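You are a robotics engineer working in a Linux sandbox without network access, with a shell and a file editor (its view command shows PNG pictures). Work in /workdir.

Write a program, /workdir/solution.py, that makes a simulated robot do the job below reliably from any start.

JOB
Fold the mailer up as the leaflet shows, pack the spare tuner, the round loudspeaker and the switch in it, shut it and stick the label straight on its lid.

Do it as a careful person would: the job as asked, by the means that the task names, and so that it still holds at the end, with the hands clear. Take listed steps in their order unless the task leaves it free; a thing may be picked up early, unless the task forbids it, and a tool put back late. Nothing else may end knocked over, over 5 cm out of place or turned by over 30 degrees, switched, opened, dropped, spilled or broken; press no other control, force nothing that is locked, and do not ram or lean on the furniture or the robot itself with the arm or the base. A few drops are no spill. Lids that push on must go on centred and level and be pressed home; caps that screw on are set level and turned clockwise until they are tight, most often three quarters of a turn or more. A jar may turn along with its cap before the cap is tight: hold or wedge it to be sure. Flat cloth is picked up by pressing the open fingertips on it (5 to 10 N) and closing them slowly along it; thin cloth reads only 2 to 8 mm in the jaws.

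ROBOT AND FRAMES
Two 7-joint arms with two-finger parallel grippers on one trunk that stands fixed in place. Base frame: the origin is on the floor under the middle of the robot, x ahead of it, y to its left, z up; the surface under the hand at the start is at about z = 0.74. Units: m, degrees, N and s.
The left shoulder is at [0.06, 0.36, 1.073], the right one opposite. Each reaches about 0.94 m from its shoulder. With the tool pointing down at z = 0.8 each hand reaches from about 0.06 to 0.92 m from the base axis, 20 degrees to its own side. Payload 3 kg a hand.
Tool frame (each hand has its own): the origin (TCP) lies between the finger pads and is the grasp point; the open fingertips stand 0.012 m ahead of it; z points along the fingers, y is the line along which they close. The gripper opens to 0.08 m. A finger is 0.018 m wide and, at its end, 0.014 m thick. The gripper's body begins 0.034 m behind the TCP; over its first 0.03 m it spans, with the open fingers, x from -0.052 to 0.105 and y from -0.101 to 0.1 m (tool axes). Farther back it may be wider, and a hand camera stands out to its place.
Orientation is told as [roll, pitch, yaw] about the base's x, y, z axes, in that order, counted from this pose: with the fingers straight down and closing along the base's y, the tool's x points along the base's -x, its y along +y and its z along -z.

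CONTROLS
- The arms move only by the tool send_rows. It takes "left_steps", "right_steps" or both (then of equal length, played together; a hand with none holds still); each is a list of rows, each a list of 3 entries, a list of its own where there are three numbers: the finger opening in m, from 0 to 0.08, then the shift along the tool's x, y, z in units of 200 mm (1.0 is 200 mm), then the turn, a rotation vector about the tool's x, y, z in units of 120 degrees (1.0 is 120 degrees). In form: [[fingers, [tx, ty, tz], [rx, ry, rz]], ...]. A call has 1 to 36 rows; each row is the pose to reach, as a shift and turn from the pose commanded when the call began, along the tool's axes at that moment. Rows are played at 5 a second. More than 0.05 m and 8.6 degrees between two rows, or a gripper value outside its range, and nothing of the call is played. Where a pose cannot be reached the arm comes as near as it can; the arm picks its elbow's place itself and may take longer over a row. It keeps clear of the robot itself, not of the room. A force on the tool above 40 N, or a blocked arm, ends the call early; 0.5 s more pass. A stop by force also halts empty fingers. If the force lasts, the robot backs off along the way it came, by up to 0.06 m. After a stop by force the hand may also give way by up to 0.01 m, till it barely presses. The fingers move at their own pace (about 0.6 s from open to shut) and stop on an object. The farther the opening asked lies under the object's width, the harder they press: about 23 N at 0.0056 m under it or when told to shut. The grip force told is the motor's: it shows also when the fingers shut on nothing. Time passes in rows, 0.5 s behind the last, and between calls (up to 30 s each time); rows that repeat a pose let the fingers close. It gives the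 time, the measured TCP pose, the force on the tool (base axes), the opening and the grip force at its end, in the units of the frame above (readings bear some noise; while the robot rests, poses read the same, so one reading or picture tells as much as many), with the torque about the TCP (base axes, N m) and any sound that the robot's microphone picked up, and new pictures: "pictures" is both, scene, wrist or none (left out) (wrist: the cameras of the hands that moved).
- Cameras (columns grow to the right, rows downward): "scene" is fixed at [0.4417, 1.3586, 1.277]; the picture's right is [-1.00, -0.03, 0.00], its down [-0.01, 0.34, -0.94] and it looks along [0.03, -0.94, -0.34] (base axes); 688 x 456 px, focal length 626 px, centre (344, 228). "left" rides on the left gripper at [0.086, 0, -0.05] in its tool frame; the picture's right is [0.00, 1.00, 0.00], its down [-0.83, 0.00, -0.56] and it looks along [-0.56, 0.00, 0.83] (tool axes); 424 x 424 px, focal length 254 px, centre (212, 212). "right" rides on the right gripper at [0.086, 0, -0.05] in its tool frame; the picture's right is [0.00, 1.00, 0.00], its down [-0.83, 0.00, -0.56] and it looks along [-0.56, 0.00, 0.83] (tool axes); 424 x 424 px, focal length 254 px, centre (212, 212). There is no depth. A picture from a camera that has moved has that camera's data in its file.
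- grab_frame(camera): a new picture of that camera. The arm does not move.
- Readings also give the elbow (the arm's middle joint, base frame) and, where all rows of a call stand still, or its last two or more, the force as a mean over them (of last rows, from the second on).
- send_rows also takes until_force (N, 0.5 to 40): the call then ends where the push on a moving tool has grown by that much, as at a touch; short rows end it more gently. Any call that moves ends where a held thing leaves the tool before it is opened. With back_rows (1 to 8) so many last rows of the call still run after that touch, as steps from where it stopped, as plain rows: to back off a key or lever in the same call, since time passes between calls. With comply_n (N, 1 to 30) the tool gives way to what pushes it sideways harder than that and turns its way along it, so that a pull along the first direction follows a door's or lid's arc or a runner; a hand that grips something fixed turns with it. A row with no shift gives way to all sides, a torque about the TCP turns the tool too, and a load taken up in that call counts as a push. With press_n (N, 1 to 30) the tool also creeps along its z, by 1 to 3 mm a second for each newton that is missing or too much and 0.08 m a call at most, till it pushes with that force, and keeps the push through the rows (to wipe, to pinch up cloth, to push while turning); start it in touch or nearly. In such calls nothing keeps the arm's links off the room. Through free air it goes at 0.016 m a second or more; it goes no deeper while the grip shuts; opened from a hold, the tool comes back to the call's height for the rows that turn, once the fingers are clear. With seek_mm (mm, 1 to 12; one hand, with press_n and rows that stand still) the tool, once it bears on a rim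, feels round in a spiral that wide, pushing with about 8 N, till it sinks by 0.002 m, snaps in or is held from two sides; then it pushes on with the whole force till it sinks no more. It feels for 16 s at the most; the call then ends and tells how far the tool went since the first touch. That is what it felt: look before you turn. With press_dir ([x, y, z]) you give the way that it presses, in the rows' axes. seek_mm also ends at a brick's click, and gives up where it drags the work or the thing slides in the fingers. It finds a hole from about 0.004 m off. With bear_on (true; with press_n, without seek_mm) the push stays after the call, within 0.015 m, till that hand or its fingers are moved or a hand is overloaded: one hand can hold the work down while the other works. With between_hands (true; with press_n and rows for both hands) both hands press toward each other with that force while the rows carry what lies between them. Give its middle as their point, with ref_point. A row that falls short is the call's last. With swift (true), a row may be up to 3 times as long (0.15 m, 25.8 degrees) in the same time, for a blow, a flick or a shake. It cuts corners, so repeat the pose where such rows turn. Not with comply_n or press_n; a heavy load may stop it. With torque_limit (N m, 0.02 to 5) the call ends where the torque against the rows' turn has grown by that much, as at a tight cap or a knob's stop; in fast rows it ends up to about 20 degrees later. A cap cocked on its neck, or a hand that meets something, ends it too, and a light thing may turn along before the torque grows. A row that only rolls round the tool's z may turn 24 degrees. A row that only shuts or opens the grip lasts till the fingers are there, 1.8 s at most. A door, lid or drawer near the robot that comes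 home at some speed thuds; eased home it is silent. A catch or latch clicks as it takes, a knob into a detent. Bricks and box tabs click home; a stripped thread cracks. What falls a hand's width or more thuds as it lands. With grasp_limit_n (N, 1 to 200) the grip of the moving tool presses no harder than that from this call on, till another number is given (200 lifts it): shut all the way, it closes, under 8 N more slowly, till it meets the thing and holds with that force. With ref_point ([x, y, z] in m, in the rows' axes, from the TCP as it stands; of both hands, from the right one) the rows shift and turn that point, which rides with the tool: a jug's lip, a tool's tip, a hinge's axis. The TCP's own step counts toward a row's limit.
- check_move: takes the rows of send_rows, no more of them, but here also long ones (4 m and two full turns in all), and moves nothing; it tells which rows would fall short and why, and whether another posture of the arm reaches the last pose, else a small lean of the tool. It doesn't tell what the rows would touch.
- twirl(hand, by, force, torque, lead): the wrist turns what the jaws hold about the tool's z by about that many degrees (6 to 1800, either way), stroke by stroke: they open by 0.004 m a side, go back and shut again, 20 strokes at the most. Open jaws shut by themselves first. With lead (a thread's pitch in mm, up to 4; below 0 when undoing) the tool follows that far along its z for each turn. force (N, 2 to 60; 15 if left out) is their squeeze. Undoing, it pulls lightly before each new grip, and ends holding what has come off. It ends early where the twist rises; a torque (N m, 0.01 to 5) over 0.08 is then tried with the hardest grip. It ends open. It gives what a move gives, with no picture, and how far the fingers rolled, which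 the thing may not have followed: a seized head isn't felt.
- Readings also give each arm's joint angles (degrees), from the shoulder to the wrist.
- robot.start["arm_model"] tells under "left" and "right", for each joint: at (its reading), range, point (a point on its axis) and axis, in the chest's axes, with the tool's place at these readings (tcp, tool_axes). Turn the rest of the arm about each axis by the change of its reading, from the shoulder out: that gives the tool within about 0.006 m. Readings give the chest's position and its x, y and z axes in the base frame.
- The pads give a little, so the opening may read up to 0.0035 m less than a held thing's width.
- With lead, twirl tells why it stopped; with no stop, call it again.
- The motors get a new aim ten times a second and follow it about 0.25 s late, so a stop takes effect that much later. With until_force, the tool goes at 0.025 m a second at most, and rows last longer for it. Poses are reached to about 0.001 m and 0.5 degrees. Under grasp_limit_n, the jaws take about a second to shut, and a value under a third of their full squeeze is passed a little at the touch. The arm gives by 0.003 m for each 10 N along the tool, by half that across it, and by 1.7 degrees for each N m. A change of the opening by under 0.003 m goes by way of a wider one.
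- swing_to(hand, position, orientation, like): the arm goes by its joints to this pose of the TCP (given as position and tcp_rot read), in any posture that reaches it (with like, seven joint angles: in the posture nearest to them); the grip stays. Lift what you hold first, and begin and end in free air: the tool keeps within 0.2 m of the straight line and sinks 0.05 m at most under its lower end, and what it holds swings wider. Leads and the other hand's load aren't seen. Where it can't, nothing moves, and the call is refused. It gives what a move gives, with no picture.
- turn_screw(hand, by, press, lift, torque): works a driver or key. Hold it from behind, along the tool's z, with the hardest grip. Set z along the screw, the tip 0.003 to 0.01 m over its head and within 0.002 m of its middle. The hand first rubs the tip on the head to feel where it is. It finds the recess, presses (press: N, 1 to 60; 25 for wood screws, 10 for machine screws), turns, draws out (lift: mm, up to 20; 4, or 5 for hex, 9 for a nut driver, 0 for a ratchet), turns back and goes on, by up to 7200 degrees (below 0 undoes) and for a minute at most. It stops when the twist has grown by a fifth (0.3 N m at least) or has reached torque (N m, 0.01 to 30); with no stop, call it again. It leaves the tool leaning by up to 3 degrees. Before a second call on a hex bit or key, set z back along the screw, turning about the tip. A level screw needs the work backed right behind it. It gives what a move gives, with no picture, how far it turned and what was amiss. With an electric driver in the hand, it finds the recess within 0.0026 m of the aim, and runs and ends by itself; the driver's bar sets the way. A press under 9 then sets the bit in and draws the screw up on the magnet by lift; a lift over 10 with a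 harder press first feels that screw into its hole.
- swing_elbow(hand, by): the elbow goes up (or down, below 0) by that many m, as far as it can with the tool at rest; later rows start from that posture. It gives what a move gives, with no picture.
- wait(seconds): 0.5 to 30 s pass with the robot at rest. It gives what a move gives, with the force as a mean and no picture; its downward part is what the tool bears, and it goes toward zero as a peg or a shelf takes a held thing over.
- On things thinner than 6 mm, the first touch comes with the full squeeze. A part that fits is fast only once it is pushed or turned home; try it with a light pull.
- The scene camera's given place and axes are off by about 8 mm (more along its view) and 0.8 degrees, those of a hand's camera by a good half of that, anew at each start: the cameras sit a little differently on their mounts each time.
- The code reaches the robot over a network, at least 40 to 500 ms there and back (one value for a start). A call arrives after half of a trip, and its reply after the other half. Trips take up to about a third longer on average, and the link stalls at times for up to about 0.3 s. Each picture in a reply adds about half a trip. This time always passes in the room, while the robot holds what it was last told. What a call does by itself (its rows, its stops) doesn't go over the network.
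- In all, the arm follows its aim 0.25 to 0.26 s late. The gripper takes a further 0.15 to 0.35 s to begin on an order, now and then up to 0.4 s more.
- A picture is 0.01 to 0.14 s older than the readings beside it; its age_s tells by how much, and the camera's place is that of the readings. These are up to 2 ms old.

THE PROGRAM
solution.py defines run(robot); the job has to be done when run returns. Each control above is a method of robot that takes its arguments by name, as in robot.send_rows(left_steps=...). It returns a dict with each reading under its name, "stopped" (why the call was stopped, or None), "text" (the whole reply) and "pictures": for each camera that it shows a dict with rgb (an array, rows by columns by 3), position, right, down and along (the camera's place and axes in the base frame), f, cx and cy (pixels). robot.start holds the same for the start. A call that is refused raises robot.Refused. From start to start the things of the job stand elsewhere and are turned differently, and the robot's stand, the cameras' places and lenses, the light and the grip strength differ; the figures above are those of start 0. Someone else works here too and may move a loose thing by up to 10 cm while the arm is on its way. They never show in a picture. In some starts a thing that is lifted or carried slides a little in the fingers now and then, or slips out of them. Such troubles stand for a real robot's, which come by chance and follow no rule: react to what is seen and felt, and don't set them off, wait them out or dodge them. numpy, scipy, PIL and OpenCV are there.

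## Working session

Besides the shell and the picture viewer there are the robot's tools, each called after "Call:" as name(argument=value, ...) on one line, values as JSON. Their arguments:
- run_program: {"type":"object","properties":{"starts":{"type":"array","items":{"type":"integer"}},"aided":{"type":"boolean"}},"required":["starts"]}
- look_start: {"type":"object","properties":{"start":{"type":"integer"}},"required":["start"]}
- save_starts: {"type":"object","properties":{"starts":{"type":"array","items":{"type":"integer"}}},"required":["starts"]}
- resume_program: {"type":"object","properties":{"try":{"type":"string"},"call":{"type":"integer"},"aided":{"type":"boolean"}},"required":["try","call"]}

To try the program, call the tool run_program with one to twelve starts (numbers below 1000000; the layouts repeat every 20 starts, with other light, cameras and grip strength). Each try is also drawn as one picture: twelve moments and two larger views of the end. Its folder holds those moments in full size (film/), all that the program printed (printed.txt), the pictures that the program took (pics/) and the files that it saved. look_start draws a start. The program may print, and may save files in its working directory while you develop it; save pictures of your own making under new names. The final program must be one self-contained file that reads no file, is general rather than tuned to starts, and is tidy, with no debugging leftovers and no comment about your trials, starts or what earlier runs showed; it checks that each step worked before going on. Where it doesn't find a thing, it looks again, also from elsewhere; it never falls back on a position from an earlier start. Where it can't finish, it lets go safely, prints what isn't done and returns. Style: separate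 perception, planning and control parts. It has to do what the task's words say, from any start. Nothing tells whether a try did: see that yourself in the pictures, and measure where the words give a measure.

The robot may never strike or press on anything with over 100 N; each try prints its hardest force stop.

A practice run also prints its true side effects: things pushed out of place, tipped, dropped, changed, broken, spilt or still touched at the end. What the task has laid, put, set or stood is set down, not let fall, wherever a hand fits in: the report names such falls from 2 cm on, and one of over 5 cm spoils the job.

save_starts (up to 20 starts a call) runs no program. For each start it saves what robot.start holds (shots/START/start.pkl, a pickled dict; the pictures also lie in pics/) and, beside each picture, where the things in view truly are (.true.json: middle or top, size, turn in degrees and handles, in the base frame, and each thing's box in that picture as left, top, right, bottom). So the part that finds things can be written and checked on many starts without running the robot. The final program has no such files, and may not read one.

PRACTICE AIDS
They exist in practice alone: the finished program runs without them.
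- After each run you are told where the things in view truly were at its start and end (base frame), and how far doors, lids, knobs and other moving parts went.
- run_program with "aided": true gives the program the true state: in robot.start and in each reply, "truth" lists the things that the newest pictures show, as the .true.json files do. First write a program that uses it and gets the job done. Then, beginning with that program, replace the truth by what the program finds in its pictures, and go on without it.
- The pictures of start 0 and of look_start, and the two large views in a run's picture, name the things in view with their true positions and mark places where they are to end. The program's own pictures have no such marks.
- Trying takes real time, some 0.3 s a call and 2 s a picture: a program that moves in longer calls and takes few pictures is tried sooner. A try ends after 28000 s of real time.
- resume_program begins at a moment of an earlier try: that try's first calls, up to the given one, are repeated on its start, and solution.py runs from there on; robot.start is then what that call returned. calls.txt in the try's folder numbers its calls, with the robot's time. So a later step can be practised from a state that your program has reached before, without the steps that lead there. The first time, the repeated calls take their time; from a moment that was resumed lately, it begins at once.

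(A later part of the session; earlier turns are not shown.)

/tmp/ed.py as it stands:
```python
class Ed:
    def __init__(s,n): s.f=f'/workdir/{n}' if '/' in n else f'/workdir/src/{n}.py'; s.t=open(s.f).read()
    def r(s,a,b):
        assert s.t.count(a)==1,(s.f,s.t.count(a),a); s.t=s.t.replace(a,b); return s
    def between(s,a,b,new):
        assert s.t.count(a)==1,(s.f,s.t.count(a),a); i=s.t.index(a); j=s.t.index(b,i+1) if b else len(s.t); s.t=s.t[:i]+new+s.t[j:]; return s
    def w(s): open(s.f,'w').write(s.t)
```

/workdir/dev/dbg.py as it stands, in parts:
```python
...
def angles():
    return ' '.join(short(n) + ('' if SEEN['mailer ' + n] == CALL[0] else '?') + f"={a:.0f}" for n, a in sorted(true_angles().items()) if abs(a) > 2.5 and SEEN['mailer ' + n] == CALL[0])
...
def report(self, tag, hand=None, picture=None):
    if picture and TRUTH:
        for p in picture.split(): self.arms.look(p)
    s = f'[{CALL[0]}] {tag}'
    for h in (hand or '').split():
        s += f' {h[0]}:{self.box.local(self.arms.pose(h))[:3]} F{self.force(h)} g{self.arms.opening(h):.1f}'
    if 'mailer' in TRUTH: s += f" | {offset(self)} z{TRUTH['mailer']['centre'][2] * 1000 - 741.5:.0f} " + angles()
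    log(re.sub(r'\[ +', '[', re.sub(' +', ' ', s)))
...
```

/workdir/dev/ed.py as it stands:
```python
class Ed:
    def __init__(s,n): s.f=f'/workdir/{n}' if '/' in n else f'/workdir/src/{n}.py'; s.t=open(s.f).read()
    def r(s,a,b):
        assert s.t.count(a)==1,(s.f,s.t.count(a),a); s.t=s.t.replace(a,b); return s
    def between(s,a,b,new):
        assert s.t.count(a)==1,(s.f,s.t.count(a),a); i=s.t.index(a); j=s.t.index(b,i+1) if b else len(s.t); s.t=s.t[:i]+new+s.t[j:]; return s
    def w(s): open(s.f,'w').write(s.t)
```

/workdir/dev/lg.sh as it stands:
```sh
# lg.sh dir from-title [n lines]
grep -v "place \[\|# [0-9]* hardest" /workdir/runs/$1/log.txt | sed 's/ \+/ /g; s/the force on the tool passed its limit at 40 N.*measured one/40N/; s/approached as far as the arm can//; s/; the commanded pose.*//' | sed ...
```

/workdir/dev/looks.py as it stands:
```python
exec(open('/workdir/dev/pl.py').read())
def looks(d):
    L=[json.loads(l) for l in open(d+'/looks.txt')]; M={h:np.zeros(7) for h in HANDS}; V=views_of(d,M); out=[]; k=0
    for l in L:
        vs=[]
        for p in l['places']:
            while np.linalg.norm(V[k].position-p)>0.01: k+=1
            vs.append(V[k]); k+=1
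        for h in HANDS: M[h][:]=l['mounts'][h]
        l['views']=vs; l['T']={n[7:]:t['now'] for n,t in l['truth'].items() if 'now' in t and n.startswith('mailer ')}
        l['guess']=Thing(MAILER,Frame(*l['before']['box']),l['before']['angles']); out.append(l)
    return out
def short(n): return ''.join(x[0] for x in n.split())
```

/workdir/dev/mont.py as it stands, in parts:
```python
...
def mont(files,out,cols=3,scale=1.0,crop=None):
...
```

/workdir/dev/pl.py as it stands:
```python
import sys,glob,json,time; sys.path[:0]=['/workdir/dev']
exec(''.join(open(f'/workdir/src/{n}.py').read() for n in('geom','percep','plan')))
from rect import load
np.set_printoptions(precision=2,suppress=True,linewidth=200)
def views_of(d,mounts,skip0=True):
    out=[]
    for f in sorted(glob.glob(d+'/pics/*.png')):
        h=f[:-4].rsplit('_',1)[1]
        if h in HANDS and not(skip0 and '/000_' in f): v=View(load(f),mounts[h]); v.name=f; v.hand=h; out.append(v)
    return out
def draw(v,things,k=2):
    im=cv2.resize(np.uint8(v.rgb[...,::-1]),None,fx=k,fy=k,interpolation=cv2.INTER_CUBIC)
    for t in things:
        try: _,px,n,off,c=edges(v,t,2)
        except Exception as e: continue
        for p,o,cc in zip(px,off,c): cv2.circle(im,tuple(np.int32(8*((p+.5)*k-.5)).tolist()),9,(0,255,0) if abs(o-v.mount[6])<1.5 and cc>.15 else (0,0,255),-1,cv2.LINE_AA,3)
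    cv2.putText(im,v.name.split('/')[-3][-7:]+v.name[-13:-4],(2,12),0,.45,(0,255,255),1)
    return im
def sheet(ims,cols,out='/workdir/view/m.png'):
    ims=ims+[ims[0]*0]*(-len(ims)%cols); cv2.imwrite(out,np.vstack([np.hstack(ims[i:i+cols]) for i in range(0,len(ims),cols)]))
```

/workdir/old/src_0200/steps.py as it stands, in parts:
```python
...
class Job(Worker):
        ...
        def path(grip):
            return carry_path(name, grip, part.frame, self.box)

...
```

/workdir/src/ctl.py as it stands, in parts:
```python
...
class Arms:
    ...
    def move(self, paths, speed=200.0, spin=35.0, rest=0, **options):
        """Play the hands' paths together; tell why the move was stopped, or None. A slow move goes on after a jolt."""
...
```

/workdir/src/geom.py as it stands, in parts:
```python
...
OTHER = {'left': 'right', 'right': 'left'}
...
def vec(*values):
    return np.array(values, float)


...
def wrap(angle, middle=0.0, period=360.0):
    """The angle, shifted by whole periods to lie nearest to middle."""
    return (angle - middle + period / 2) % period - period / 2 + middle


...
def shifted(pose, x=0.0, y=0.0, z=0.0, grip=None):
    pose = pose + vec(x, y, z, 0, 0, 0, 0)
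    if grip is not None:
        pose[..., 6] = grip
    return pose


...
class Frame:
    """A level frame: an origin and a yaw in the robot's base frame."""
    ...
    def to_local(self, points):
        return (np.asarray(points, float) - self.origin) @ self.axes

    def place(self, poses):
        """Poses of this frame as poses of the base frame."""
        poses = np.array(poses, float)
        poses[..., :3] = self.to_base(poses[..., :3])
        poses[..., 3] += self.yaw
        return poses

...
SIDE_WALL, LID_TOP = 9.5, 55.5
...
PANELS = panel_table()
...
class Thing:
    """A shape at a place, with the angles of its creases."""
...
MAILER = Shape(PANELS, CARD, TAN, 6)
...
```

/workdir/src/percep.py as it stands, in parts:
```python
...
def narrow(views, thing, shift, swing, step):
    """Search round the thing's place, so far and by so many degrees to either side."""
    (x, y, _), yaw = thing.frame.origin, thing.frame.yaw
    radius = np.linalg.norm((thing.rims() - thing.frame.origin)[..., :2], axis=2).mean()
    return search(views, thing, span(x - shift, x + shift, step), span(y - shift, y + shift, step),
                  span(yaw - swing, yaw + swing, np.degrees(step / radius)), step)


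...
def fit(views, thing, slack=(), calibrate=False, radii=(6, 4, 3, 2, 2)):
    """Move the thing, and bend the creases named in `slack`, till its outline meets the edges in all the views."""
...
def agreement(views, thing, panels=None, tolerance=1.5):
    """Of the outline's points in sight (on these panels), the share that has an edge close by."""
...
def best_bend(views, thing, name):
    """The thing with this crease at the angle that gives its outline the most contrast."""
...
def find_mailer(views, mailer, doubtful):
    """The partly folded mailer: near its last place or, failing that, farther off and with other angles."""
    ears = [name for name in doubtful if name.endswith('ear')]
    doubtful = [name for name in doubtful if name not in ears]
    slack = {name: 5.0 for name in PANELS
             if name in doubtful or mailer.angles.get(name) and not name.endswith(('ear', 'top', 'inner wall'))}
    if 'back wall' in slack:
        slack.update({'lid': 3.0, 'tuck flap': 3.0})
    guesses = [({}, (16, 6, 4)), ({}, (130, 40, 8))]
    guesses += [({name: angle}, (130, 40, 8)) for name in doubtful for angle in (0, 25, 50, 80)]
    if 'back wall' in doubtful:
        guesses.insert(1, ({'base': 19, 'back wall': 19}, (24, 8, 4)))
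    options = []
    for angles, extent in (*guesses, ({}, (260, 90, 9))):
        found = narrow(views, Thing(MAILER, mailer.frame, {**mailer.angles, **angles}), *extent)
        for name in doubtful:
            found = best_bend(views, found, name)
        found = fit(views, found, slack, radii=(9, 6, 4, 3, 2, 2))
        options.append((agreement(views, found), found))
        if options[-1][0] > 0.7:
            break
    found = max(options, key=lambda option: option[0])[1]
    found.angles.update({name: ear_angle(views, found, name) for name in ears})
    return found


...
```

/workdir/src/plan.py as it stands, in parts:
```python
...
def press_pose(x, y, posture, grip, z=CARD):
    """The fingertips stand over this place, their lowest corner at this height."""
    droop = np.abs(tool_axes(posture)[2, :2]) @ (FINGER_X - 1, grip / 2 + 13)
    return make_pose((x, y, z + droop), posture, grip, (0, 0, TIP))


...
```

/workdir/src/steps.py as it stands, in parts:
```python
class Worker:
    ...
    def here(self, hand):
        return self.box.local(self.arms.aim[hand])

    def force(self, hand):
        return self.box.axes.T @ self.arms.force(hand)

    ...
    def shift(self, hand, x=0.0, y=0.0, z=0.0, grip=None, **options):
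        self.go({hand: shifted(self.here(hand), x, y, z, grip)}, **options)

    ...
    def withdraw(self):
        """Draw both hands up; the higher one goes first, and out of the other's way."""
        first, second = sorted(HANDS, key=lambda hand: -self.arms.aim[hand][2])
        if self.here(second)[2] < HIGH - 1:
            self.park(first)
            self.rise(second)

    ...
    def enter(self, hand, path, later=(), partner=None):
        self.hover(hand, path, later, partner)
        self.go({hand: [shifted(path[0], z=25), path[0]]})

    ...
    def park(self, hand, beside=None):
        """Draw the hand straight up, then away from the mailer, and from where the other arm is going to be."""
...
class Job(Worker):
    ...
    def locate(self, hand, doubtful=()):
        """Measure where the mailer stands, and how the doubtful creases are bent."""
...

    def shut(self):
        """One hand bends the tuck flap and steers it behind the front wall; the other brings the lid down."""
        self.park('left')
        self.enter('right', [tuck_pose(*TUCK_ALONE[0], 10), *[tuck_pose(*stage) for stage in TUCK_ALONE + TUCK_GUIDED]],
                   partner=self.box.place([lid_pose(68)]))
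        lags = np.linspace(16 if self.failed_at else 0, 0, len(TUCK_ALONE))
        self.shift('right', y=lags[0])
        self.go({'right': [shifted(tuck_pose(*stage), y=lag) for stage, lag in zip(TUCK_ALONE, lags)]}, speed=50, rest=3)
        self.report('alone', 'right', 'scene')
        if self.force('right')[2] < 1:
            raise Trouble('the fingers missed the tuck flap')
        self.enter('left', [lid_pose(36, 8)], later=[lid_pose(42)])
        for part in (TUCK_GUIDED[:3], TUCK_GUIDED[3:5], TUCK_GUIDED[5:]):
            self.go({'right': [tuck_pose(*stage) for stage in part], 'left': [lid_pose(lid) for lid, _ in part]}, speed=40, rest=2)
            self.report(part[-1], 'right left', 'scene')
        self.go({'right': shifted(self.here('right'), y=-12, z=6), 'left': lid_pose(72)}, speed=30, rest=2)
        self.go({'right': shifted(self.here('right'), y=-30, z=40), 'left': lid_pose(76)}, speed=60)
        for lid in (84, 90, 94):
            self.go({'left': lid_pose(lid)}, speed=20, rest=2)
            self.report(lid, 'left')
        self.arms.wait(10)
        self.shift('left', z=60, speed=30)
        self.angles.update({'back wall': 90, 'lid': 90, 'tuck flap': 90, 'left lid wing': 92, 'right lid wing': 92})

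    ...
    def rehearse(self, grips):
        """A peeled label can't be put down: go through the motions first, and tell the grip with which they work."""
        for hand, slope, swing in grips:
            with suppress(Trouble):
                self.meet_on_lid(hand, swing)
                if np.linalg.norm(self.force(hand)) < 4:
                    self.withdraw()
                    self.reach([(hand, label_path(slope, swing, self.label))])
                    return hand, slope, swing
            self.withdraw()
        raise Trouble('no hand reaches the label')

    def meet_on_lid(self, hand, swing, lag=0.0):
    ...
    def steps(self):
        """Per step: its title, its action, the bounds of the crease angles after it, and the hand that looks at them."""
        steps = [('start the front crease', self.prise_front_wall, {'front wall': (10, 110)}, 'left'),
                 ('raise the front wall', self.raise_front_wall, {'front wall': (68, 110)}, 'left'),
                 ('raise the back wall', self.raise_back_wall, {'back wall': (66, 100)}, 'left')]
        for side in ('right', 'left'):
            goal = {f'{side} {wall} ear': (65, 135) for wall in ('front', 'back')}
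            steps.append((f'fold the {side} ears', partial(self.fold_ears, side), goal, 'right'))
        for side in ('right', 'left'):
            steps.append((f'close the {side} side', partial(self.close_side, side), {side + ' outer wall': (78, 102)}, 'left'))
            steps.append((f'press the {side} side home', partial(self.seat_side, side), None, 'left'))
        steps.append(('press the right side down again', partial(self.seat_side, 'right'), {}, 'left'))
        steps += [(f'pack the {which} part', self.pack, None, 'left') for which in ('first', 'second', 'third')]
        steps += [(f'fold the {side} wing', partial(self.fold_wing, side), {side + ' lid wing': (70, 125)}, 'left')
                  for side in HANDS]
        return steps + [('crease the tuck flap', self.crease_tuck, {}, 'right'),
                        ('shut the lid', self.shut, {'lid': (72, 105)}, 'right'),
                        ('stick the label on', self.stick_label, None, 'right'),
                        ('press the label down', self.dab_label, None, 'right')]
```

```bash
cd /workdir; W=150 sh dev/lg.sh 083_start19 'shut the lid' 75 | grep -v "pull \|split" | sed 's/bw=.* l=/ l=/'; W=170 sh dev/lg.sh 083_start14 'raise the front' 22;  sed -n '/def prise_front_wall/,/def raise_back_wall/p' src/steps.py; sed -n '/^def prise_pose/,/^def ear_pose/p' src/plan.py
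```

```text
== shut the lid call 610 clock 1312.9
 posture right [ 53. 9. -21. 118. -12. 45. 60.] strain 3.7 [0.3 0. 0. 0. 0. 0. 1.5 0. 0.1 0. ]
[616] alone r:[27.2 -49.6 128.6] F[0.4 -0.7 2.8] g39.5 | d(0.6,2.6,0.3) z-0  l=32 riw=88 rlw=96 row=90 rwt=92 tf=92
[621] (50, 114) r:[28.3 -51.1 100. ] F[-1.4 -3.5 0.6] g39.6 l:[-28.5 28.1 102. ] F[0.4 1.8 4.5] g40.4 | d(1.0,1.4,0.8) z-0 bw=91 fw=90 liw=89 llw=98 l
[623] (62, 115) r:[28.5 -55.7 79.5] F[0.2 -2.9 -0.3] g39.5 l:[-27.8 21. 93.5] F[-0.2 3.4 3.5] g40.2 | d(1.5,1.7,0.8) z-0 bw=91 fw=90 liw=89 llw=98 low
[625] (68, 112) r:[27.8 -57.9 70.3] F[0.4 -2.4 -0. ] g39.5 l:[-27.9 18. 89.8] F[-0.2 2.5 2.6] g40.7 | d(1.2,2.8,0.5) z-0 bw=91 fw=90 liw=89 llw=98 low
[628] 84 l:[-28.3 10.7 76.7] F[0.7 0.8 3. ] g40.3 | d(1.0,2.0,0.8) z-0  l=81 riw=88 rlw=96 rwt=92 tf=98
[629] 90 l:[-28. 9.6 76.8] F[-2.7 -3.3 13.5] g40.2 | d(1.1,1.6,0.7) z-0  l=81 riw=88 rlw=96 rwt=92 tf=97
[630] 94 l:[-28. 9.6 76.6] F[-0.7 -4.1 19.7] g40.2 | d(1.1,1.6,0.8) z-0  l=81 riw=88 rlw=96 rwt=92 tf=97
[643] LOCATED 0.93 d(1.0,0.0,-0.1) l=82/83
== stick the label on call 643 clock 1375.3
 label grips [(5.0, 'left', 34, 0.1), (5.0, 'left', 34, -0.1), (5.1, 'left', 44, -0.1), (5.2, 'left', 44, 0.1), (5.5, 'left', 54, -0.1)]
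[652] 1402.0 laid [ -0.7 -27.7 27.3] F[-1.4 2.8 9.2] g0.1 label [330.6 -43.9 19.5] -5 tilt 0 [0.815, 0.816]
[664] 1428.8 laid [ -0.5 -29.8 23. ] F[0.3 0.6 1.4] g0.1 label [330.6 -43.9 19.5] -5 tilt 0 [0.815, 0.816]
 posture left [ 14. 57. 67. 89. -115. 61. 3.] strain 2.5 [0. 0. 0. 0. 0. 0.6 1.2 0. 0.6 0. ]
[680] 1458.2 gripped [ -0.3 -27.4 11.5] F[0. 0.8 1.5] g0.2 label [-0.1 -0.4 7. ] 0 tilt 0 [0.815, 0.828]
[732] 1570.1 up [ -1.5 -30.8 67.7] F[-0.5 0.2 -0.2] g0.2 label [-0.3 -4.8 48. ] 0 tilt 40 [0.842, 0.885]
[740] 1585.6 laid [ -0.5 -30.4 23.6] F[-0.3 -0.2 1.9] g0.2 label [ 1.4 -1.8 13.5] 0 tilt 12 [0.798, 0.819]
[746] pressed r:[14.5 20.2 73.4] F[3.1 -3. 9.1] g13.7 | d(2.7,-11.8,-1.6) z-0 fw=89 llw=98 low=90 l=88 rlw=96 row=90 rwt=92 tf=92
[748] 1604.0 off [ 0.3 -54.6 42.6] F[-0.1 0.1 -0.2] g6.7 label [ 1.4 -1.8 2.5] 0 tilt 3 [0.796, 0.799]
 label at [ 1.2 -2.1 0. ] 0.1
== press the label down call 759 clock 1623.2
 label at [ 1.2 -2.1 0. ] 0.1
[767] pressed r:[15.4 19.1 70.3] F[2.8 -2.7 9. ] g0.1 | d(2.8,-11.7,-1.6) z-0  l=91 riw=88 row=90 rwt=92 tf=88
[769] pressed r:[-9.6 19.7 70.2] F[4.3 -2.7 10.6] g0.1 | d(2.8,-11.7,-1.6) z-0  l=91 riw=88 row=90 rwt=92 tf=88
[771] pressed r:[41.6 19.7 70.1] F[1. -1.2 10.1] g0.1 | d(2.8,-11.7,-1.6) z-0  l=91 riw=88 row=90 rwt=92 tf=88
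[774] pressed r:[16.7 -2. 69.2] F[3. -4. 11.6] g0.1 | d(2.8,-11.7,-1.6) z-0  l=91 riw=88 row=90 rwt=92 tf=88
[777] pressed r:[-10.5 -1.7 69. ] F[2.3 -1.7 12.6] g0.1 | d(2.8,-11.7,-1.6) z-0  l=92 riw=88 row=90 rwt=92 tf=8
[779] pressed r:[42.4 -1. 69.1] F[3.4 -2.1 9.1] g0.1 | d(2.8,-11.7,-1.6) z-0  l=92 riw=88 row=90 rwt=92 tf=88
[782] pressed r:[15.1 -22.3 68.2] F[4.1 -2.5 11.1] g0.1 | d(2.8,-11.7,-1.6) z-0  l=92 riw=88 row=90 rwt=92 tf=8
[785] pressed r:[-10.1 -22.8 68.2] F[2.9 -2.1 9.4] g0.1 | d(2.8,-11.7,-1.6) z-0  l=92 riw=88 row=90 rwt=92 tf=8
[788] pressed r:[42.5 -22.8 68.3] F[4.1 -0.7 9. ] g0.1 | d(2.8,-11.7,-1.6) z-0  l=92 riw=88 row=90 rwt=92 tf=88
[789] 1669.7 dabbed [ 28.7 -23.2 48.3] F[ 0. 0.2 -0.6] g0.1 label [-1.1 -0.6 0.5] 0 tilt 3 [0.795, 0.798]
 label at [-1.1 0.2 0. ] 0.3
== end call 795 clock 1675.8
== raise the front wall call 68 clock 157.4
 lifter [(2.9, 'left', 4), (5.1, 'left', 2), (7.5, 'left', 0), (16.3, 'left', 3)]
 posture left [ -2. 47. 56. 76. -31. 80. -112.] strain 2.1 [0. 0.1 0. 0. 0. 0.3 0.2 0. 0.1 0. ]
[77] pressed l:[-9.1 133. 15.6] F[-7.8 -4.7 22.1] g79.8 | d(1.6,-0.2,0.1) z0 fw=21
[78] edge r:[39.7 -115.1 17.4] F[0.2 -0.2 -0.1] g0.1 | d(1.7,-0.3,0.2) z0 fw=21
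[79] edge r:[40.1 -113.9 16.4] F[0.9 -4.6 1.5] g0.1 | d(2.1,0.4,0.1) z0 fw=20
[80] over r:[40.8 -28.6 43. ] F[0.8 -11.3 3.5] g0.1 | d(3.3,3.0,0.5) z2 fw=139 rfe=-5
 # 83 stopped in row 2 (left hand): 40N
TROUBLE stopped in row 2 (left hand): 40N [ 4.4 65.7 42.1 79.2 -40.6 56.3 -109.7] [ 24.8 15.3 2.7 151.1 -2.4 13.6 -166.2]
[94] LOCATED 0.86 d(-0.1,-1.2,0.1) fw=84/77
== raise the back wall call 94 clock 252.8
[99] gripped l:[-70.7 -53.9 43.3] F[0.1 0.1 0.1] g2.8 | d(-0.3,-0.3,0.0) z0 fw=90
[100] dragged l:[-72.3 -53.1 43.4] F[1.4 -1. 5.8] g2.8 | d(-1.6,0.7,-0.0) z0 fw=90
[106] pressed r:[70.9 78.2 17.1] F[-0.3 -3.1 18.7] g0.0 | d(-1.6,0.7,-0.1) z-0 fw=90
[107] base up l:[-71.6 -16.4 116.1] F[-0.6 0.1 -3. ] g2.8 | d(-1.8,18.7,-1.3) z38 bw=42 fw=59
[114] let go l:[-74.2 -49.4 101. ] F[-1. 0.6 -0.6] g80.1 | d(-1.2,7.0,0.1) z18 bw=18 fw=84
[123] pressed l:[-192.7 0.8 15.7] F[-0.7 -3.4 16.9] g49.7 | d(-0.6,1.8,0.3) z0 bw=18 fw=84
[127] 30 r:[9.5 238.2 106.2] F[0.2 0.4 -0.4] g49.8 | d(-0.6,1.7,0.3) z0 bw=30 l=4
[128] 146 r:[10.2 -93.1 118.6] F[0.4 0.9 0.7] g49.8 | d(-0.4,1.2,0.1) z0 fw=84 l=13 tf=3
 split left 3
[142] LOCATED 0.82 d(0.3,-0.5,0.1) bw=80/81
== fold the right ears call 142 clock 409.7
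    def prise_front_wall(self):
        """Bring the fingertips, just over the table, against the wall's rim, and lift it by friction."""
        def poses(stages, y=0.0, z=0.0):
            return {hand: [shifted(prise_pose(*stage, start[0], start[3]), y=y, z=z) for stage in stages]}

        hand, start = self.pair_up(prise_ways())
        lag = 0.0
        for _ in range(3):
            self.go(poses([(0, 60)], lag, 1.4), speed=10, rest=2)
            for _ in range(2):
                self.shift(hand, y=3.5, z=TABLE + TIP + 0.7 - self.arms.pose(hand)[2], speed=5, rest=2)
            if not self.feel_rim(hand, 17.5, 10):
                raise Trouble('the fingers find no hold on the front wall')
            rim = self.box.local(self.arms.pose(hand))[1] + FINGER_X
            radius, lag = rim + 54.5 - self.here(hand)[1] - FINGER_X, rim + 54.5 + BASE_Y
            self.go(poses([(angle, radius + angle / 15) for angle in span(3, 48, 4.5)], lag), speed=40)
            self.report('prised', hand)
            lifted = np.linalg.norm(self.force(hand)) > 3
            self.go(poses([(38, 53), (28, 57), (17, 62)], lag), speed=40)
            if lifted:
                break
        self.go({hand: shifted(self.here(hand), y=-4, z=40), OTHER[hand]: shifted(self.here(OTHER[hand]), z=50)}, speed=60)
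        self.angles['front wall'] = 16

    def raise_front_wall(self):
        """Push the wall well over, and hold it there till its crease has set."""
        hand, start = self.pair_up(sweep_ways())
        sweep = wall_sweep(start[0], start[3])
        self.go({hand: sweep[0]}, speed=20, rest=2)
        if self.angles['front wall'] < 30:
            self.feel_rim(hand, 5, 5)
        sweep = shifted(sweep, y=self.here(hand)[1] - sweep[0, 1])
        self.go({hand: sweep}, speed=60, rest=2)
        self.report('over', hand)
        self.arms.wait(30)
        self.go({hand: sweep[:6:-1]}, speed=60)
        self.go({hand: shifted(self.here(hand), y=-3, z=70), OTHER[hand]: shifted(self.here(OTHER[hand]), z=110)})
        self.angles['front wall'] = 82

    def raise_back_wall(self):
def prise_pose(angle, radius, x, azimuth):
    """The edges of the fingertips bear on the front wall's rim, the wall being at this angle."""
    point = arc_point((x, -BASE_Y), (0, -1), angle, radius, CARD / 2)
    return make_pose(point, (azimuth, 0, 0), 0, (FINGER_X * sin(azimuth), 0, TIP))


def wall_sweep(x, azimuth):
    return np.array([push_pose((x, -BASE_Y), vec(0, -1), 54.5, angle, (azimuth, 0, 0), 0, -2) for angle in span(14, 140, 8)])


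def prise_ways():
    """Ways to prise the front wall: where one hand holds the blank down, and the other's path."""
    ways = ((28, -90, 14, (90, 17, 0)), (55, -90, 27, (90, 17, 0)), (40, 90, -10, (90, 19, 0)),
            (40, -90, -6, (-90, -30, 0)), (40, 90, -3, (-90, -30, 0)))
    return [(press_pose(way * aside, 27, posture, 80),
             [shifted(prise_pose(0, 60, way * x, azimuth), z=6), shifted(prise_pose(45, 50, way * x, azimuth), y=5)])
            for x, azimuth, aside, posture in ways for way in (1, -1)]


def sweep_ways():
    """Ways to push the front wall over: where one hand holds the blank down, and the other's path."""
    return [(press_pose(way * aside, 130, (90, 8, 0), 80), [shifted(sweep[0], y=-10), *sweep[::4]])
            for x, azimuth, aside in ((28, -90, 14), (55, -90, 27), (40, 90, -10)) for way in (1, -1)
            for sweep in [wall_sweep(way * x, azimuth)]]


def share_out(room, models, box, ways):
    """What it costs to hold with either hand in each of these ways: {(hand, number of the way): cost}."""
    costs = {}
    for k, (hold, path) in enumerate(ways):
        cost = room.crowding(hand_points([hold, *path]), box.origin[None], box.yaw)[0] + 0.4 * (k // 2)
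        for hand in HANDS:
            costs[hand, k] = cost + stage_strain(room, models, {hand: box.place([hold]), OTHER[hand]: box.place(path)})
    log('   lifter', sorted((round(float(c), 1), *k) for k, c in costs.items())[:4])
    return costs


def ear_pose(wall, angle, gap=0.0):
```

```bash
cd /workdir; for r in 083_start14 083_start18; do sed -n '/== raise the front/,/== raise the back/p' runs/$r/log.txt | cut -c1-420; done; ls runs/083_start14; sed -n 80,86p runs/083_start14/calls.txt | cut -c1-300; cat src/ctl.py | sed -n 36,125p
```

```text
== raise the front wall call 68 clock 157.4
   lifter [(2.9, 'left', 4), (5.1, 'left', 2), (7.5, 'left', 0), (16.3, 'left', 3)]
   posture left [  -2.   47.   56.   76.  -31.   80. -112.] strain 2.1 [0.  0.1 0.  0.  0.  0.3 0.2 0.  0.1 0. ]
[77] pressed l:[-9.1 133. 15.6] F[-7.8 -4.7 22.1] g79.8 | d(1.6,-0.2,0.1) z0 fw=21
[78] edge r:[39.7 -115.1 17.4] F[0.2 -0.2 -0.1] g0.1 | d(1.7,-0.3,0.2) z0 fw=21
[79] edge r:[40.1 -113.9 16.4] F[0.9 -4.6 1.5] g0.1 | d(2.1,0.4,0.1) z0 fw=20
[80] over r:[40.8 -28.6 43. ] F[0.8 -11.3 3.5] g0.1 | d(3.3,3.0,0.5) z2 fw=139 rfe=-5
  # 83 stopped in row 2 (left hand): the force on the tool passed its limit at 40 N (the readings are from after the stop); the commanded pose is now the measured one
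TROUBLE stopped in row 2 (left hand): the force on the tool passed its limit at 40 N (the readings are from after the stop); the commanded pose is now the measured one [   4.4   65.7   42.1   79.2  -40.6   56.3 -109.7] [  24.8   15.3    2.7  151.1   -2.4   13.6 -166.2]
[94] LOCATED 0.86 d(-0.1,-1.2,0.1) fw=84/77
== raise the back wall call 94 clock 252.8
== raise the front wall call 75 clock 157.5
   lifter [(3.1, 'right', 5), (4.2, 'right', 1), (4.4, 'right', 3), (10.0, 'left', 4)]
   posture right [ -13.   34.   58.   95.  -23.   73. -121.] strain 2.4 [0.  0.  0.  0.  0.  0.1 0.1 0.  0.1 0. ]
   posture left [  43.  -26.    1.  153.    0.   54. -146.] strain 2.4 [0.4 0.  1.8 0.  0.  0.  0.2 0.  0.  0. ]
[85] pressed r:[9. 131.9 15.8] F[5.4 -5.8 22. ] g79.9 | d(-1.5,1.1,-0.2) z0 fw=22
[86] edge l:[-40. -113.8 17.5] F[-0.2 0.3 -0.5] g0.1 | d(-1.5,1.1,-0.2) z0 fw=22
[87] edge l:[-40. -112.2 16.7] F[-0.2 -2.7 0.4] g0.1 | d(-1.4,1.2,-0.1) z0 fw=22
[88] edge l:[-40. -111.7 16.9] F[-1.4 -4.7 1. ] g0.1 | d(-1.6,1.9,-0.1) z0 fw=22
[89] over l:[-40.6 -27.3 42.2] F[-1.7 -11.1 3.4] g0.1 | d(-2.9,5.7,-0.6) z2 fw=139 lfe=-5
  # 92 stopped in row 2 (right hand): the force on the tool passed its limit at 40 N (the readings are from after the stop); the commanded pose is now the measured one
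TROUBLE stopped in row 2 (right hand): the force on the tool passed its limit at 40 N (the readings are from after the stop); the commanded pose is now the measured one [  38.3   14.8    1.4  151.8   -1.5   13.3 -148.1] [  -0.9   55.7   39.3   97.4  -38.2   47.8 -115.6]
[105] LOCATED 0.90 d(-1.1,-0.2,-0.3) fw=84/75
== raise the back wall call 105 clock 257.1
calls.txt
film
film.png
log.txt
looks.txt
marks.txt
pics
printed.txt
solution.py
80 192.2 s send_rows
81 223.1 s wait
82 226.1 s send_rows
83 227.3 s send_rows
84 228.9 s send_rows
85 231.0 s send_rows
86 233.1 s send_rows
    def force(self, hand):
        return vec(*self.reading.get(hand + '_mean force', self.reading[hand + '_ft_force']))

    def rows(self, paths, speed, spin):
        """Each hand's poses at five a second; the hands pass their waypoints together."""
        now = {hand: self.aim[hand] for hand in paths}
        rows = {hand: [] for hand in paths}
        for k in range(max(len(path) for path in paths.values())):
            goal, count = {}, 1
            for hand, path in paths.items():
                goal[hand] = path[min(k, len(path) - 1)].copy()
                goal[hand][3] = wrap(goal[hand][3], now[hand][3])
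                step = goal[hand] - now[hand]
                seconds = max(np.linalg.norm(step[:3]) / speed, np.linalg.norm(step[3:6]) / spin)
                count = max(count, int(np.ceil(5 * seconds - 1e-6)))
            for hand in paths:
                part = np.linspace(now[hand], goal[hand], count + 1)[1:]
                part[:, 6] = goal[hand][6]
                rows[hand].extend(part)
            now = goal
        return rows

    def steps(self, hand, rows):
        start, axes = self.aim[hand][:3], tool_axes(self.aim[hand][3:6])
        return [[float(row[6]) / 1000, (axes.T @ (row[:3] - start) / 200).tolist(),
                 (Rotation.from_matrix(axes.T @ tool_axes(row[3:6])).as_rotvec(degrees=True) / 120).tolist()]
                for row in rows]

    def move(self, paths, speed=200.0, spin=35.0, rest=0, **options):
        """Play the hands' paths together; tell why the move was stopped, or None. A slow move goes on after a jolt."""
        paths = {hand: np.atleast_2d(np.array(path, float)) for hand, path in paths.items()}
        rows = {hand: part + part[-1:] * rest for hand, part in self.rows(paths, speed, spin).items()}
        jolts = 2 if speed <= 60 else 0
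        while (count := min(36, *map(len, rows.values()))):
            while any(np.abs(part[count - 1] - self.aim[hand])[3:6].sum() > 160 for hand, part in rows.items()):
                count -= 1
            steps = {hand + '_steps': self.steps(hand, part[:count]) for hand, part in rows.items()}
            reply = self.note(self.robot.send_rows(**steps, **options))
            stopped = reply['stopped'] or next((key for key in reply if 'out of reach' in key), '')
            row = re.search(r'row (\d+)', stopped)
            count = min(count, int(row[1])) if row else count
            self.aim.update({hand: part[count - 1].copy() for hand, part in rows.items()})
            if not stopped:
                rows = {hand: part[count:] for hand, part in rows.items()}
                continue
            jolted = 'passed its limit' in stopped
            paths = {hand: [self.pose(hand), *part[count - 1:]] for hand, part in rows.items()}
            for hand in HANDS:
                if jolted and hand not in rows and np.linalg.norm((self.aim[hand] - self.pose(hand))[:3]) > 2:
                    paths[hand] = [self.aim[hand]]
            self.aim.update({hand: self.pose(hand) for hand in paths})
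            if not ('left the tool' in stopped or jolted and jolts):
                return stopped
            jolts -= jolted
            rows = self.rows(paths, min(speed, 15) if jolted else speed, spin)
        return None

    def can_follow(self, hand, path):
        for speed in (125, 250, 500):
            rows = self.rows({hand: np.array(path)}, speed, 0.3 * speed)[hand]
            if len(rows) <= 36:
                break
        reply = self.robot.check_move(**{hand + '_steps': self.steps(hand, rows[:36])})
        if 'short' in reply['text']: log('   check', hand, reply['text'][:260])
        return 'would fall short' not in reply['text']

    def wait(self, seconds):
        for part in np.diff(span(0, seconds, 30)):
            self.note(self.robot.wait(seconds=float(part)))

    def look(self, camera):
        return self.note(self.robot.grab_frame(camera=camera))['pictures'][camera]

    def joints(self, hand):
        return np.array(self.reading[hand + '_joint angles'])

    def swing(self, hand, pose, joints):
        """Go by the joints to a pose, in the posture nearest to these angles; tell whether there was a way."""
        level = Rotation.from_euler('ZYX', pose[3:6], degrees=True) * Rotation.from_euler('z', 180, degrees=True)
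        try:
            reply = self.note(self.robot.swing_to(hand=hand, position=(pose[:3] / 1000).tolist(), like=joints.tolist(),
                                                  orientation=level.as_euler('xyz', degrees=True).tolist()))
        except self.robot.Refused as refusal:
            log('   refused', hand, str(refusal)[:150])
            return False
        self.aim[hand] = np.r_[pose[:6], self.aim[hand][6]]
        if reply['stopped']:
            self.aim[hand] = self.pose(hand)
            raise Trouble(reply['stopped'])
        return True
```

```bash
cd /workdir; cat dev/mont.py; ls runs/083_start19/pics | awk -F_ '$1>560 && $1<720' | tr '\n' ' '; sed -n '/^BASE_X/,/^MAILER/p' src/geom.py | head -60
```

```text
import sys
from PIL import Image, ImageDraw
def mont(files,out,cols=3,scale=1.0,crop=None):
    ims=[Image.open(f).convert('RGB') for f in files]
    if crop: ims=[i.crop(crop) for i in ims]
    ims=[i.resize((int(i.width*scale),int(i.height*scale)),Image.LANCZOS) for i in ims]
    w=max(i.width for i in ims); h=max(i.height for i in ims); rows=(len(ims)+cols-1)//cols
    W=Image.new('RGB',(w*cols,h*rows))
    for k,i in enumerate(ims):
        ImageDraw.Draw(i).text((3,3),files[k].split('/')[-1],fill=(255,255,0))
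        W.paste(i,((k%cols)*w,(k//cols)*h))
    W.save(out)
if __name__=='__main__':
    mont(sys.argv[4:],sys.argv[1],int(sys.argv[2]),float(sys.argv[3]))
561_left.json 561_left.png 564_left.json 564_left.png 594_left.json 594_left.png 597_left.json 597_left.png 624_left.json 624_left.png 627_left.json 627_left.png 660_right.json 660_right.png 663_right.json 663_right.png 669_scene.json 669_scene.png 674_scene.json 674_scene.png 676_scene.json 676_scene.png 678_scene.json 678_scene.png 693_right.json 693_right.png 696_right.json 696_right.png 699_right.json 699_right.png 706_left.json 706_left.png 719_left.json 719_left.png BASE_X, BASE_Y, WALL, EAR_X, TOP, INNER = 93.2, 53.5, 55.0, 90.0, 6.9, 52.0
LID_Y, TUCK_Y, TUCK, WING_X = 108.5, 212.0, 48.0, 82.0
SIDE_WALL, LID_TOP = 9.5, 55.5
LABEL_X, LABEL_Y = 40.0, 33.0


def mirrored(half):
    return half + [(-x, y) for x, y in reversed(half) if x]


def panel_table():
    """Per panel: its parent, a point of its crease, the way it extends, and its flat outline."""
    ear = [(90, 55.3), (134.5, 55.3), (138.5, 59), (138.5, 90), (114, 104.1), (90, 105.6)]
    panels = {
        'base': (None, (0, 53.5), (0, -1), mirrored([(93.2, -53.5), (93.2, 53.5)])),
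        'front wall': ('base', (0, -53.5), (0, -1),
                       mirrored([(0, -97), (8, -100), (11, -108), (90, -108), (90, -53.5)])),
        'back wall': ('base', (0, 53.5), (0, 1), mirrored([(90, 53.5), (90, 108.5)])),
        'lid': ('back wall', (0, 108.5), (0, 1), mirrored([(82, 108.5), (82, 212)])),
        'tuck flap': ('lid', (0, 212), (0, 1),
                      mirrored([(76.7, 212), (76.7, 238), (74.3, 249), (66.5, 257), (55.5, 259.8)])),
    }
    for name, s in SIDE.items():
        side = {
            'front ear': ('front wall', 90, [(x, -y) for x, y in ear]),
            'back ear': ('back wall', 90, ear),
            'outer wall': ('base', 93.2, [(93.2, -54.3), (148.2, -54.3), (148.2, 54.3), (93.2, 54.3)]),
            'wall top': (name + ' outer wall', 148.2, [(148.2, -50), (155.1, -50), (155.1, 50), (148.2, 50)]),
            'inner wall': (name + ' wall top', 155.1,
                           [(155.1, -50), (207.4, -47.5), (207.4, 47.5), (155.1, 50)]),
            'lid wing': ('lid', 82, [(82, 112), (90, 113), (97, 116), (104, 122), (112, 131),
                                     (127.1, 154), (127.1, 188.6), (82, 205)]),
        }
        for part, (parent, crease, outline) in side.items():
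            panels[f'{name} {part}'] = (parent, (s * crease, 0), (s, 0), [(s * x, y) for x, y in outline])
    return panels


PANELS = panel_table()


class Shape:
    """Slabs that are hinged to each other, and the blend of log colours in which they stand out."""

    def __init__(self, panels, thickness, blend, spacing, levels=()):
        self.panels, self.thickness, self.blend = panels, thickness, np.float32(blend)
        self.corners, self.rims = {}, {}
        for name, (_, _, _, outline) in panels.items():
            corners, rim = np.array(outline, float), []
            low, high = dict(levels).get(name, (0, thickness))
            for first, last in zip(corners, np.roll(corners, -1, 0)):
                length = np.linalg.norm(last - first)
                count = max(1, round(length / spacing))
                for point in first + np.outer(np.arange(0.5, count) / count, last - first):
                    rim.append([(*point, low), (*point, high), (*point + (last - first) / length, high)])
            self.rims[name] = np.array(rim)
            self.corners[name] = np.array([[(*point, z) for point in corners] for z in (low, high)])
        self.owner = np.repeat(list(panels), [len(rim) for rim in self.rims.values()])

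    def bent(self, points, angles):
```

```bash
cd /workdir; python - <<'E'
import sys; sys.path.insert(0,'dev')
from mont import mont
d='runs/083_start19/pics/'
mont([d+n+'.png' for n in('564_left','660_right','663_right','693_right','696_right','699_right')],'view/m.png',3,2.2,(100,30,330,260))
E
```

```text
(no output)
```

View /workdir/view/m.png

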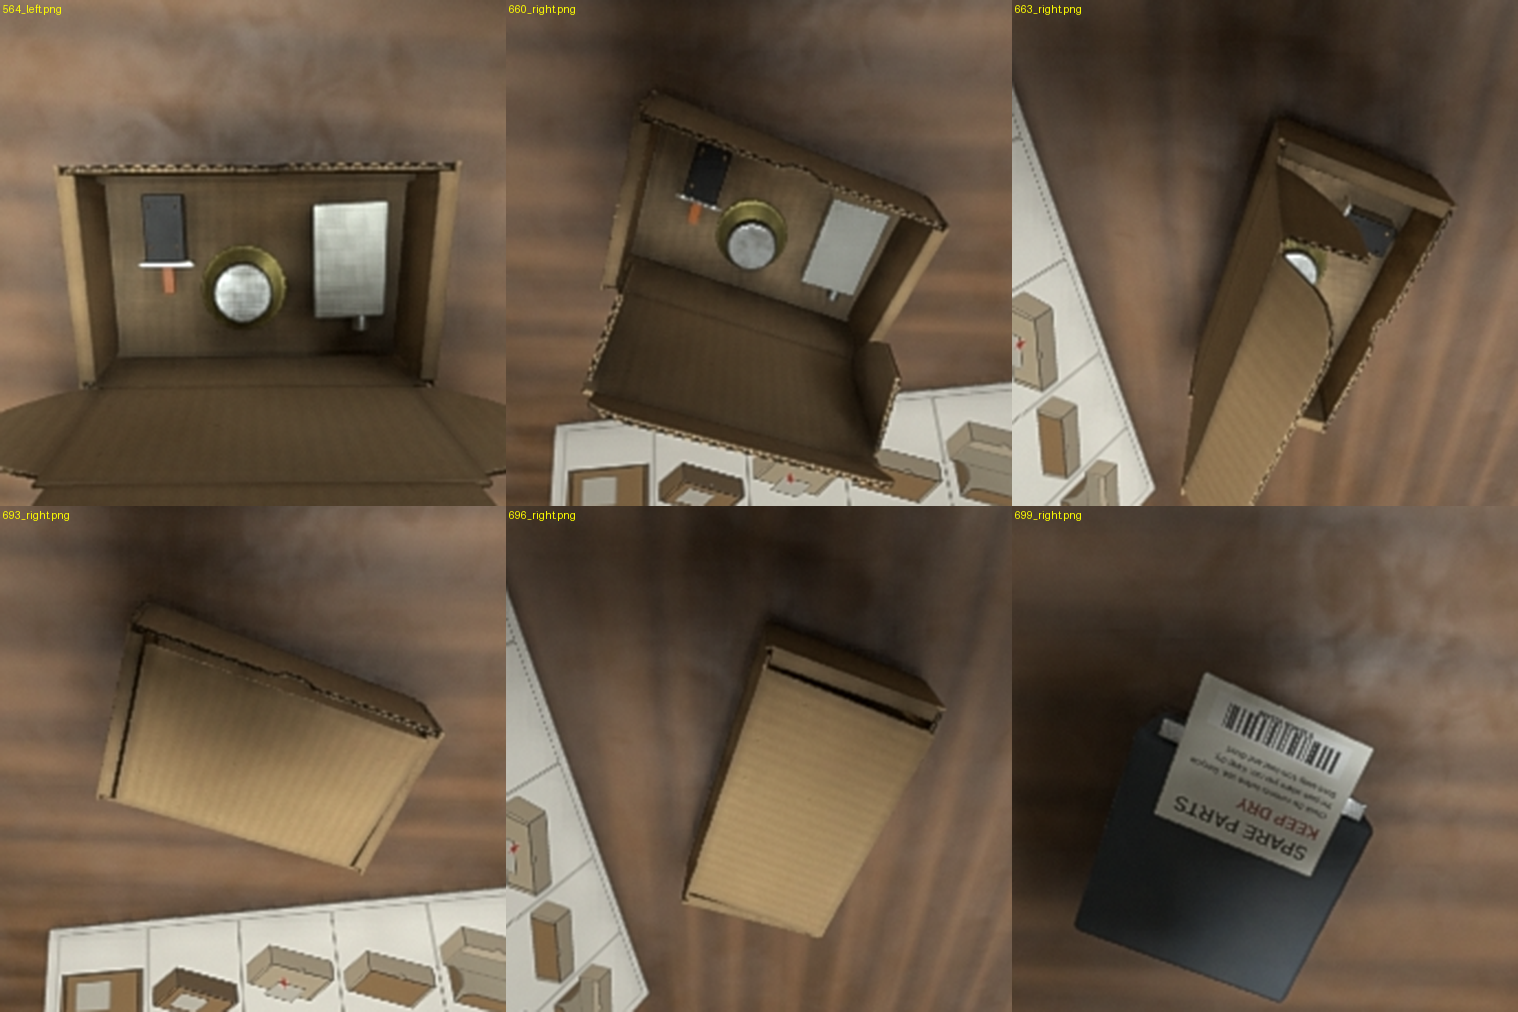

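```bash
cd /workdir; python - <<'E'
exec(open('/workdir/dev/pl.py').read())
for d in sorted(glob.glob('runs/08[1-3]*')):
    for s in map(json.loads,open(d+'/marks.txt')):
        if s['name']=='shut the lid':
            L=[l for l in map(json.loads,open(d+'/looks.txt')) if l['call']<=s['call']][-1]; b=Frame(*L['true'])
            print(d[-11:],[(k.split()[-1][:4],b.to_local(vec(*t['centre'])*1000).round().tolist(),round(wrap(t['yaw']-b.yaw))) for k,t in s['truth'].items() if k.endswith(('tuner','switch','loudspeaker'))],[s['truth']['mailer '+n]['now'] for n in('left lid wing','right lid wing')])
            T=s['truth']
print([(k,t['size'],t['foot_top_z']) for k,t in T.items() if k.endswith(('tuner','switch','loudspeaker'))])
E
sed -n '/^PART_SHAPES/,$p' src/geom.py
```

```text
081_start25 [('tune', [-46.0, -4.0, 10.0], 180), ('loud', [8.0, 1.0, 14.0], -38), ('swit', [51.0, -7.0, 12.0], 89)] [97.7, 99.5]
081_start36 [('tune', [-50.0, 1.0, 10.0], -5), ('loud', [-1.0, 5.0, 14.0], -141), ('swit', [51.0, -17.0, 12.0], -92)] [88.8, 94.4]
082_start15 [('tune', [-46.0, -3.0, 10.0], 0), ('loud', [3.0, 10.0, 14.0], -76), ('swit', [50.0, -17.0, 12.0], 89)] [94.0, 95.8]
082_start29 [('tune', [-45.0, -11.0, 10.0], -180), ('loud', [1.0, 9.0, 14.0], 154), ('swit', [51.0, -16.0, 12.0], 90)] [95.7, 96.5]
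083_start14 [('tune', [-41.0, 1.0, 10.0], -1), ('loud', [8.0, 13.0, 14.0], -77), ('swit', [49.0, -22.0, 12.0], -90)] [94.5, 94.5]
083_start18 [('tune', [-45.0, -13.0, 10.0], -179), ('loud', [6.0, 8.0, 14.0], 53), ('swit', [49.0, -18.0, 12.0], 91)] [96.2, 96.6]
083_start19 [('tune', [-53.0, -2.0, 10.0], 3), ('loud', [7.0, 10.0, 14.0], -76), ('swit', [49.0, -16.0, 12.0], 90)] [97.7, 96.4]
[('spare tuner', [0.04, 0.071, 0.015], [0.743, 0.758]), ('round loudspeaker', [0.05, 0.05, 0.022], [0.743, 0.765]), ('switch', [0.054, 0.03, 0.019], [0.743, 0.762])]
PART_SHAPES = {
    'loudspeaker': [solid(DIM, (disc(24), 0, 2), (disc(15.5), 2, 22)), solid(YELLOW, (disc(24.5), 0, 2))],
    'tuner': [solid(DULL, (TUNER, 0, 15)), solid(DULL, (TUNER, 14, 15))],
    'switch': [solid(DULL, (oblong(34.5, -10.7, 10.7), 0, 19))],
}
```

```bash
cd /workdir; cat > /tmp/e.py <<'E'
exec(open('/workdir/dev/ed.py').read())
Ed('percep').r("""    slack = {name: 5.0 for name in PANELS
             if name in doubtful or mailer.angles.get(name) and not name.endswith(('ear', 'top', 'inner wall'))}
    if 'back wall' in slack:
        slack.update({'lid': 3.0, 'tuck flap': 3.0})
""","""    slack = {name: 5.0 for name in PANELS
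             if name in doubtful or mailer.angles.get(name) and not name.endswith(('ear', 'top', 'inner wall'))}
    if 'back wall' in slack:
        slack = {'lid': 3.0, 'tuck flap': 3.0, **slack}
""").r("""        found = narrow(views, Thing(MAILER, mailer.frame, {**mailer.angles, **angles}), *extent)
        for name in doubtful:
            found = best_bend(views, found, name)
        found = fit(views, found, slack, radii=(9, 6, 4, 3, 2, 2))
        options.append((agreement(views, found), found))
        if options[-1][0] > 0.7:
            break
""","""        placed = narrow(views, Thing(MAILER, mailer.frame, {**mailer.angles, **angles}), *extent)
        for guess in (placed, *(best_bend(views, placed, name) for name in doubtful)):
            found = fit(views, guess, slack, radii=(9, 6, 4, 3, 2, 2))
            options.append((agreement(views, found), found))
        if max(score for score, _ in options) > 0.7:
            break
""").w()
Ed('steps').r("OTHER[hand]: shifted(self.here(OTHER[hand]), z=110)})","OTHER[hand]: shifted(self.here(OTHER[hand]), z=110)}, speed=60)")\
.r('''    def shut(self):
        """One hand bends''','''    def shut(self):
        if self.angles.get('lid', 0) < 70:
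            self.tuck_in()
        else:
            self.rub_lid()

    def rub_lid(self):
        """A lid that stays ajar is caught on something: bear on it, and work it to and fro."""
        spot = press_pose(0, -30, (-90, 0, 0), 40, LID_TOP)
        self.park('right')
        self.enter('left', [shifted(spot, z=40)], [spot])
        self.arms.move({'left': self.box.place(shifted(spot, z=-3))}, until_force=6)
        for x, y in ((0, 0), (6, 0), (-12, 0), (6, -6), (0, 6)) * 2:
            self.shift('left', x, y, np.clip(0.35 * (self.force('left')[2] - 14), -4, 2), speed=20, rest=2)
            self.report('rub', 'left')
        self.shift('left', z=50, speed=30)
        self.angles['lid'] = 90

    def tuck_in(self):
        """One hand bends''').r("{'lid': (72, 105)}","{'lid': (85, 105)}")\
.r("""                    return hand, slope, swing
            self.withdraw()
""","""                    return hand, slope, swing
            self.withdraw()
            self.locate(hand)
""").w()
E
python /tmp/e.py; cat > dev/x18.py <<'E'
exec(open('/workdir/dev/looks.py').read())
from multiprocessing import Pool
def one(d):
  res=[]
  try: L=looks(d)
  except Exception as e: return res
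  for l in L:
    D=[n for n in l['before']['doubtful'] if not n.endswith('ear')]
    if not D or not l['T']: continue
    f=find_mailer(l['views'],l['guess'],D); t=Frame(*l['true'])
    res.append((d[-11:],D[0],l['T'][D[0]],f.angles.get(D[0],0),agreement(l['views'],f),np.linalg.norm(f.frame.origin-t.origin)))
  return res
if __name__=='__main__':
  R=sum(Pool(2).map(one,sorted(glob.glob('/workdir/runs/08[0-3]*')+glob.glob('/workdir/runs/07[2-9]*'))),[])
  print(len(R))
  for r in R:
    if abs(r[3]-r[2])>(3 if r[1]=='lid' else 9) or r[5]>3: print(r[0],r[1],'true %.0f est %.0f agree %.2f off %.1f'%r[2:])
E
OMP_NUM_THREADS=1 timeout 570 python dev/x18.py | head -50
```

```text
256
/072_start3 lid true 91 est 88 agree 0.92 off 1.0
/072_start3 lid true 91 est 88 agree 0.94 off 1.1
075_start11 lid true 91 est 84 agree 0.94 off 0.4
/075_start8 left lid wing true 95 est 273 agree 0.79 off 0.6
076_start13 lid true 91 est 83 agree 0.83 off 1.4
076_start16 lid true 91 est 84 agree 0.93 off 0.7
```

```bash
cd /workdir; cat > dev/x16.py <<'E'
exec(open('/workdir/dev/looks.py').read())
for d in sorted(glob.glob('/workdir/runs/08[1-3]*')+glob.glob('/workdir/runs/07[2-9]*')):
  for l in looks(d):
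    if 'lid' not in l['before']['doubtful']: continue
    V=l['views']; g=l['guess']; out=[]
    slack={name:5.0 for name in PANELS if name=='lid' or g.angles.get(name) and not name.endswith(('ear','top','inner wall'))}
    n=narrow(V,g,16,6,4)
    for q in (n,best_bend(V,n,'lid')):
        f=fit(V,q,slack,radii=(9,6,4,3,2,2)); f2=fit(V,f,slack); out.append('%d->%.0f %.2f ->%.0f %.2f'%(q.angles['lid'],f.angles['lid'],agreement(V,f),f2.angles['lid'],agreement(V,f2)))
    print(d[-11:],'true',l['T']['lid'],out)
E
python dev/x16.py
```

```text
Traceback (most recent call last):
  File "/workdir/dev/x16.py", line 9, in <module>
    f=fit(V,q,slack,radii=(9,6,4,3,2,2)); f2=fit(V,f,slack); out.append('%d->%.0f %.2f ->%.0f %.2f'%(q.angles['lid'],f.angles['lid'],agreement(V,f),f2.angles['lid'],agreement(V,f2)))
                                                                                                     ~~~~~~~~^^^^^^^
KeyError: 'lid'
```

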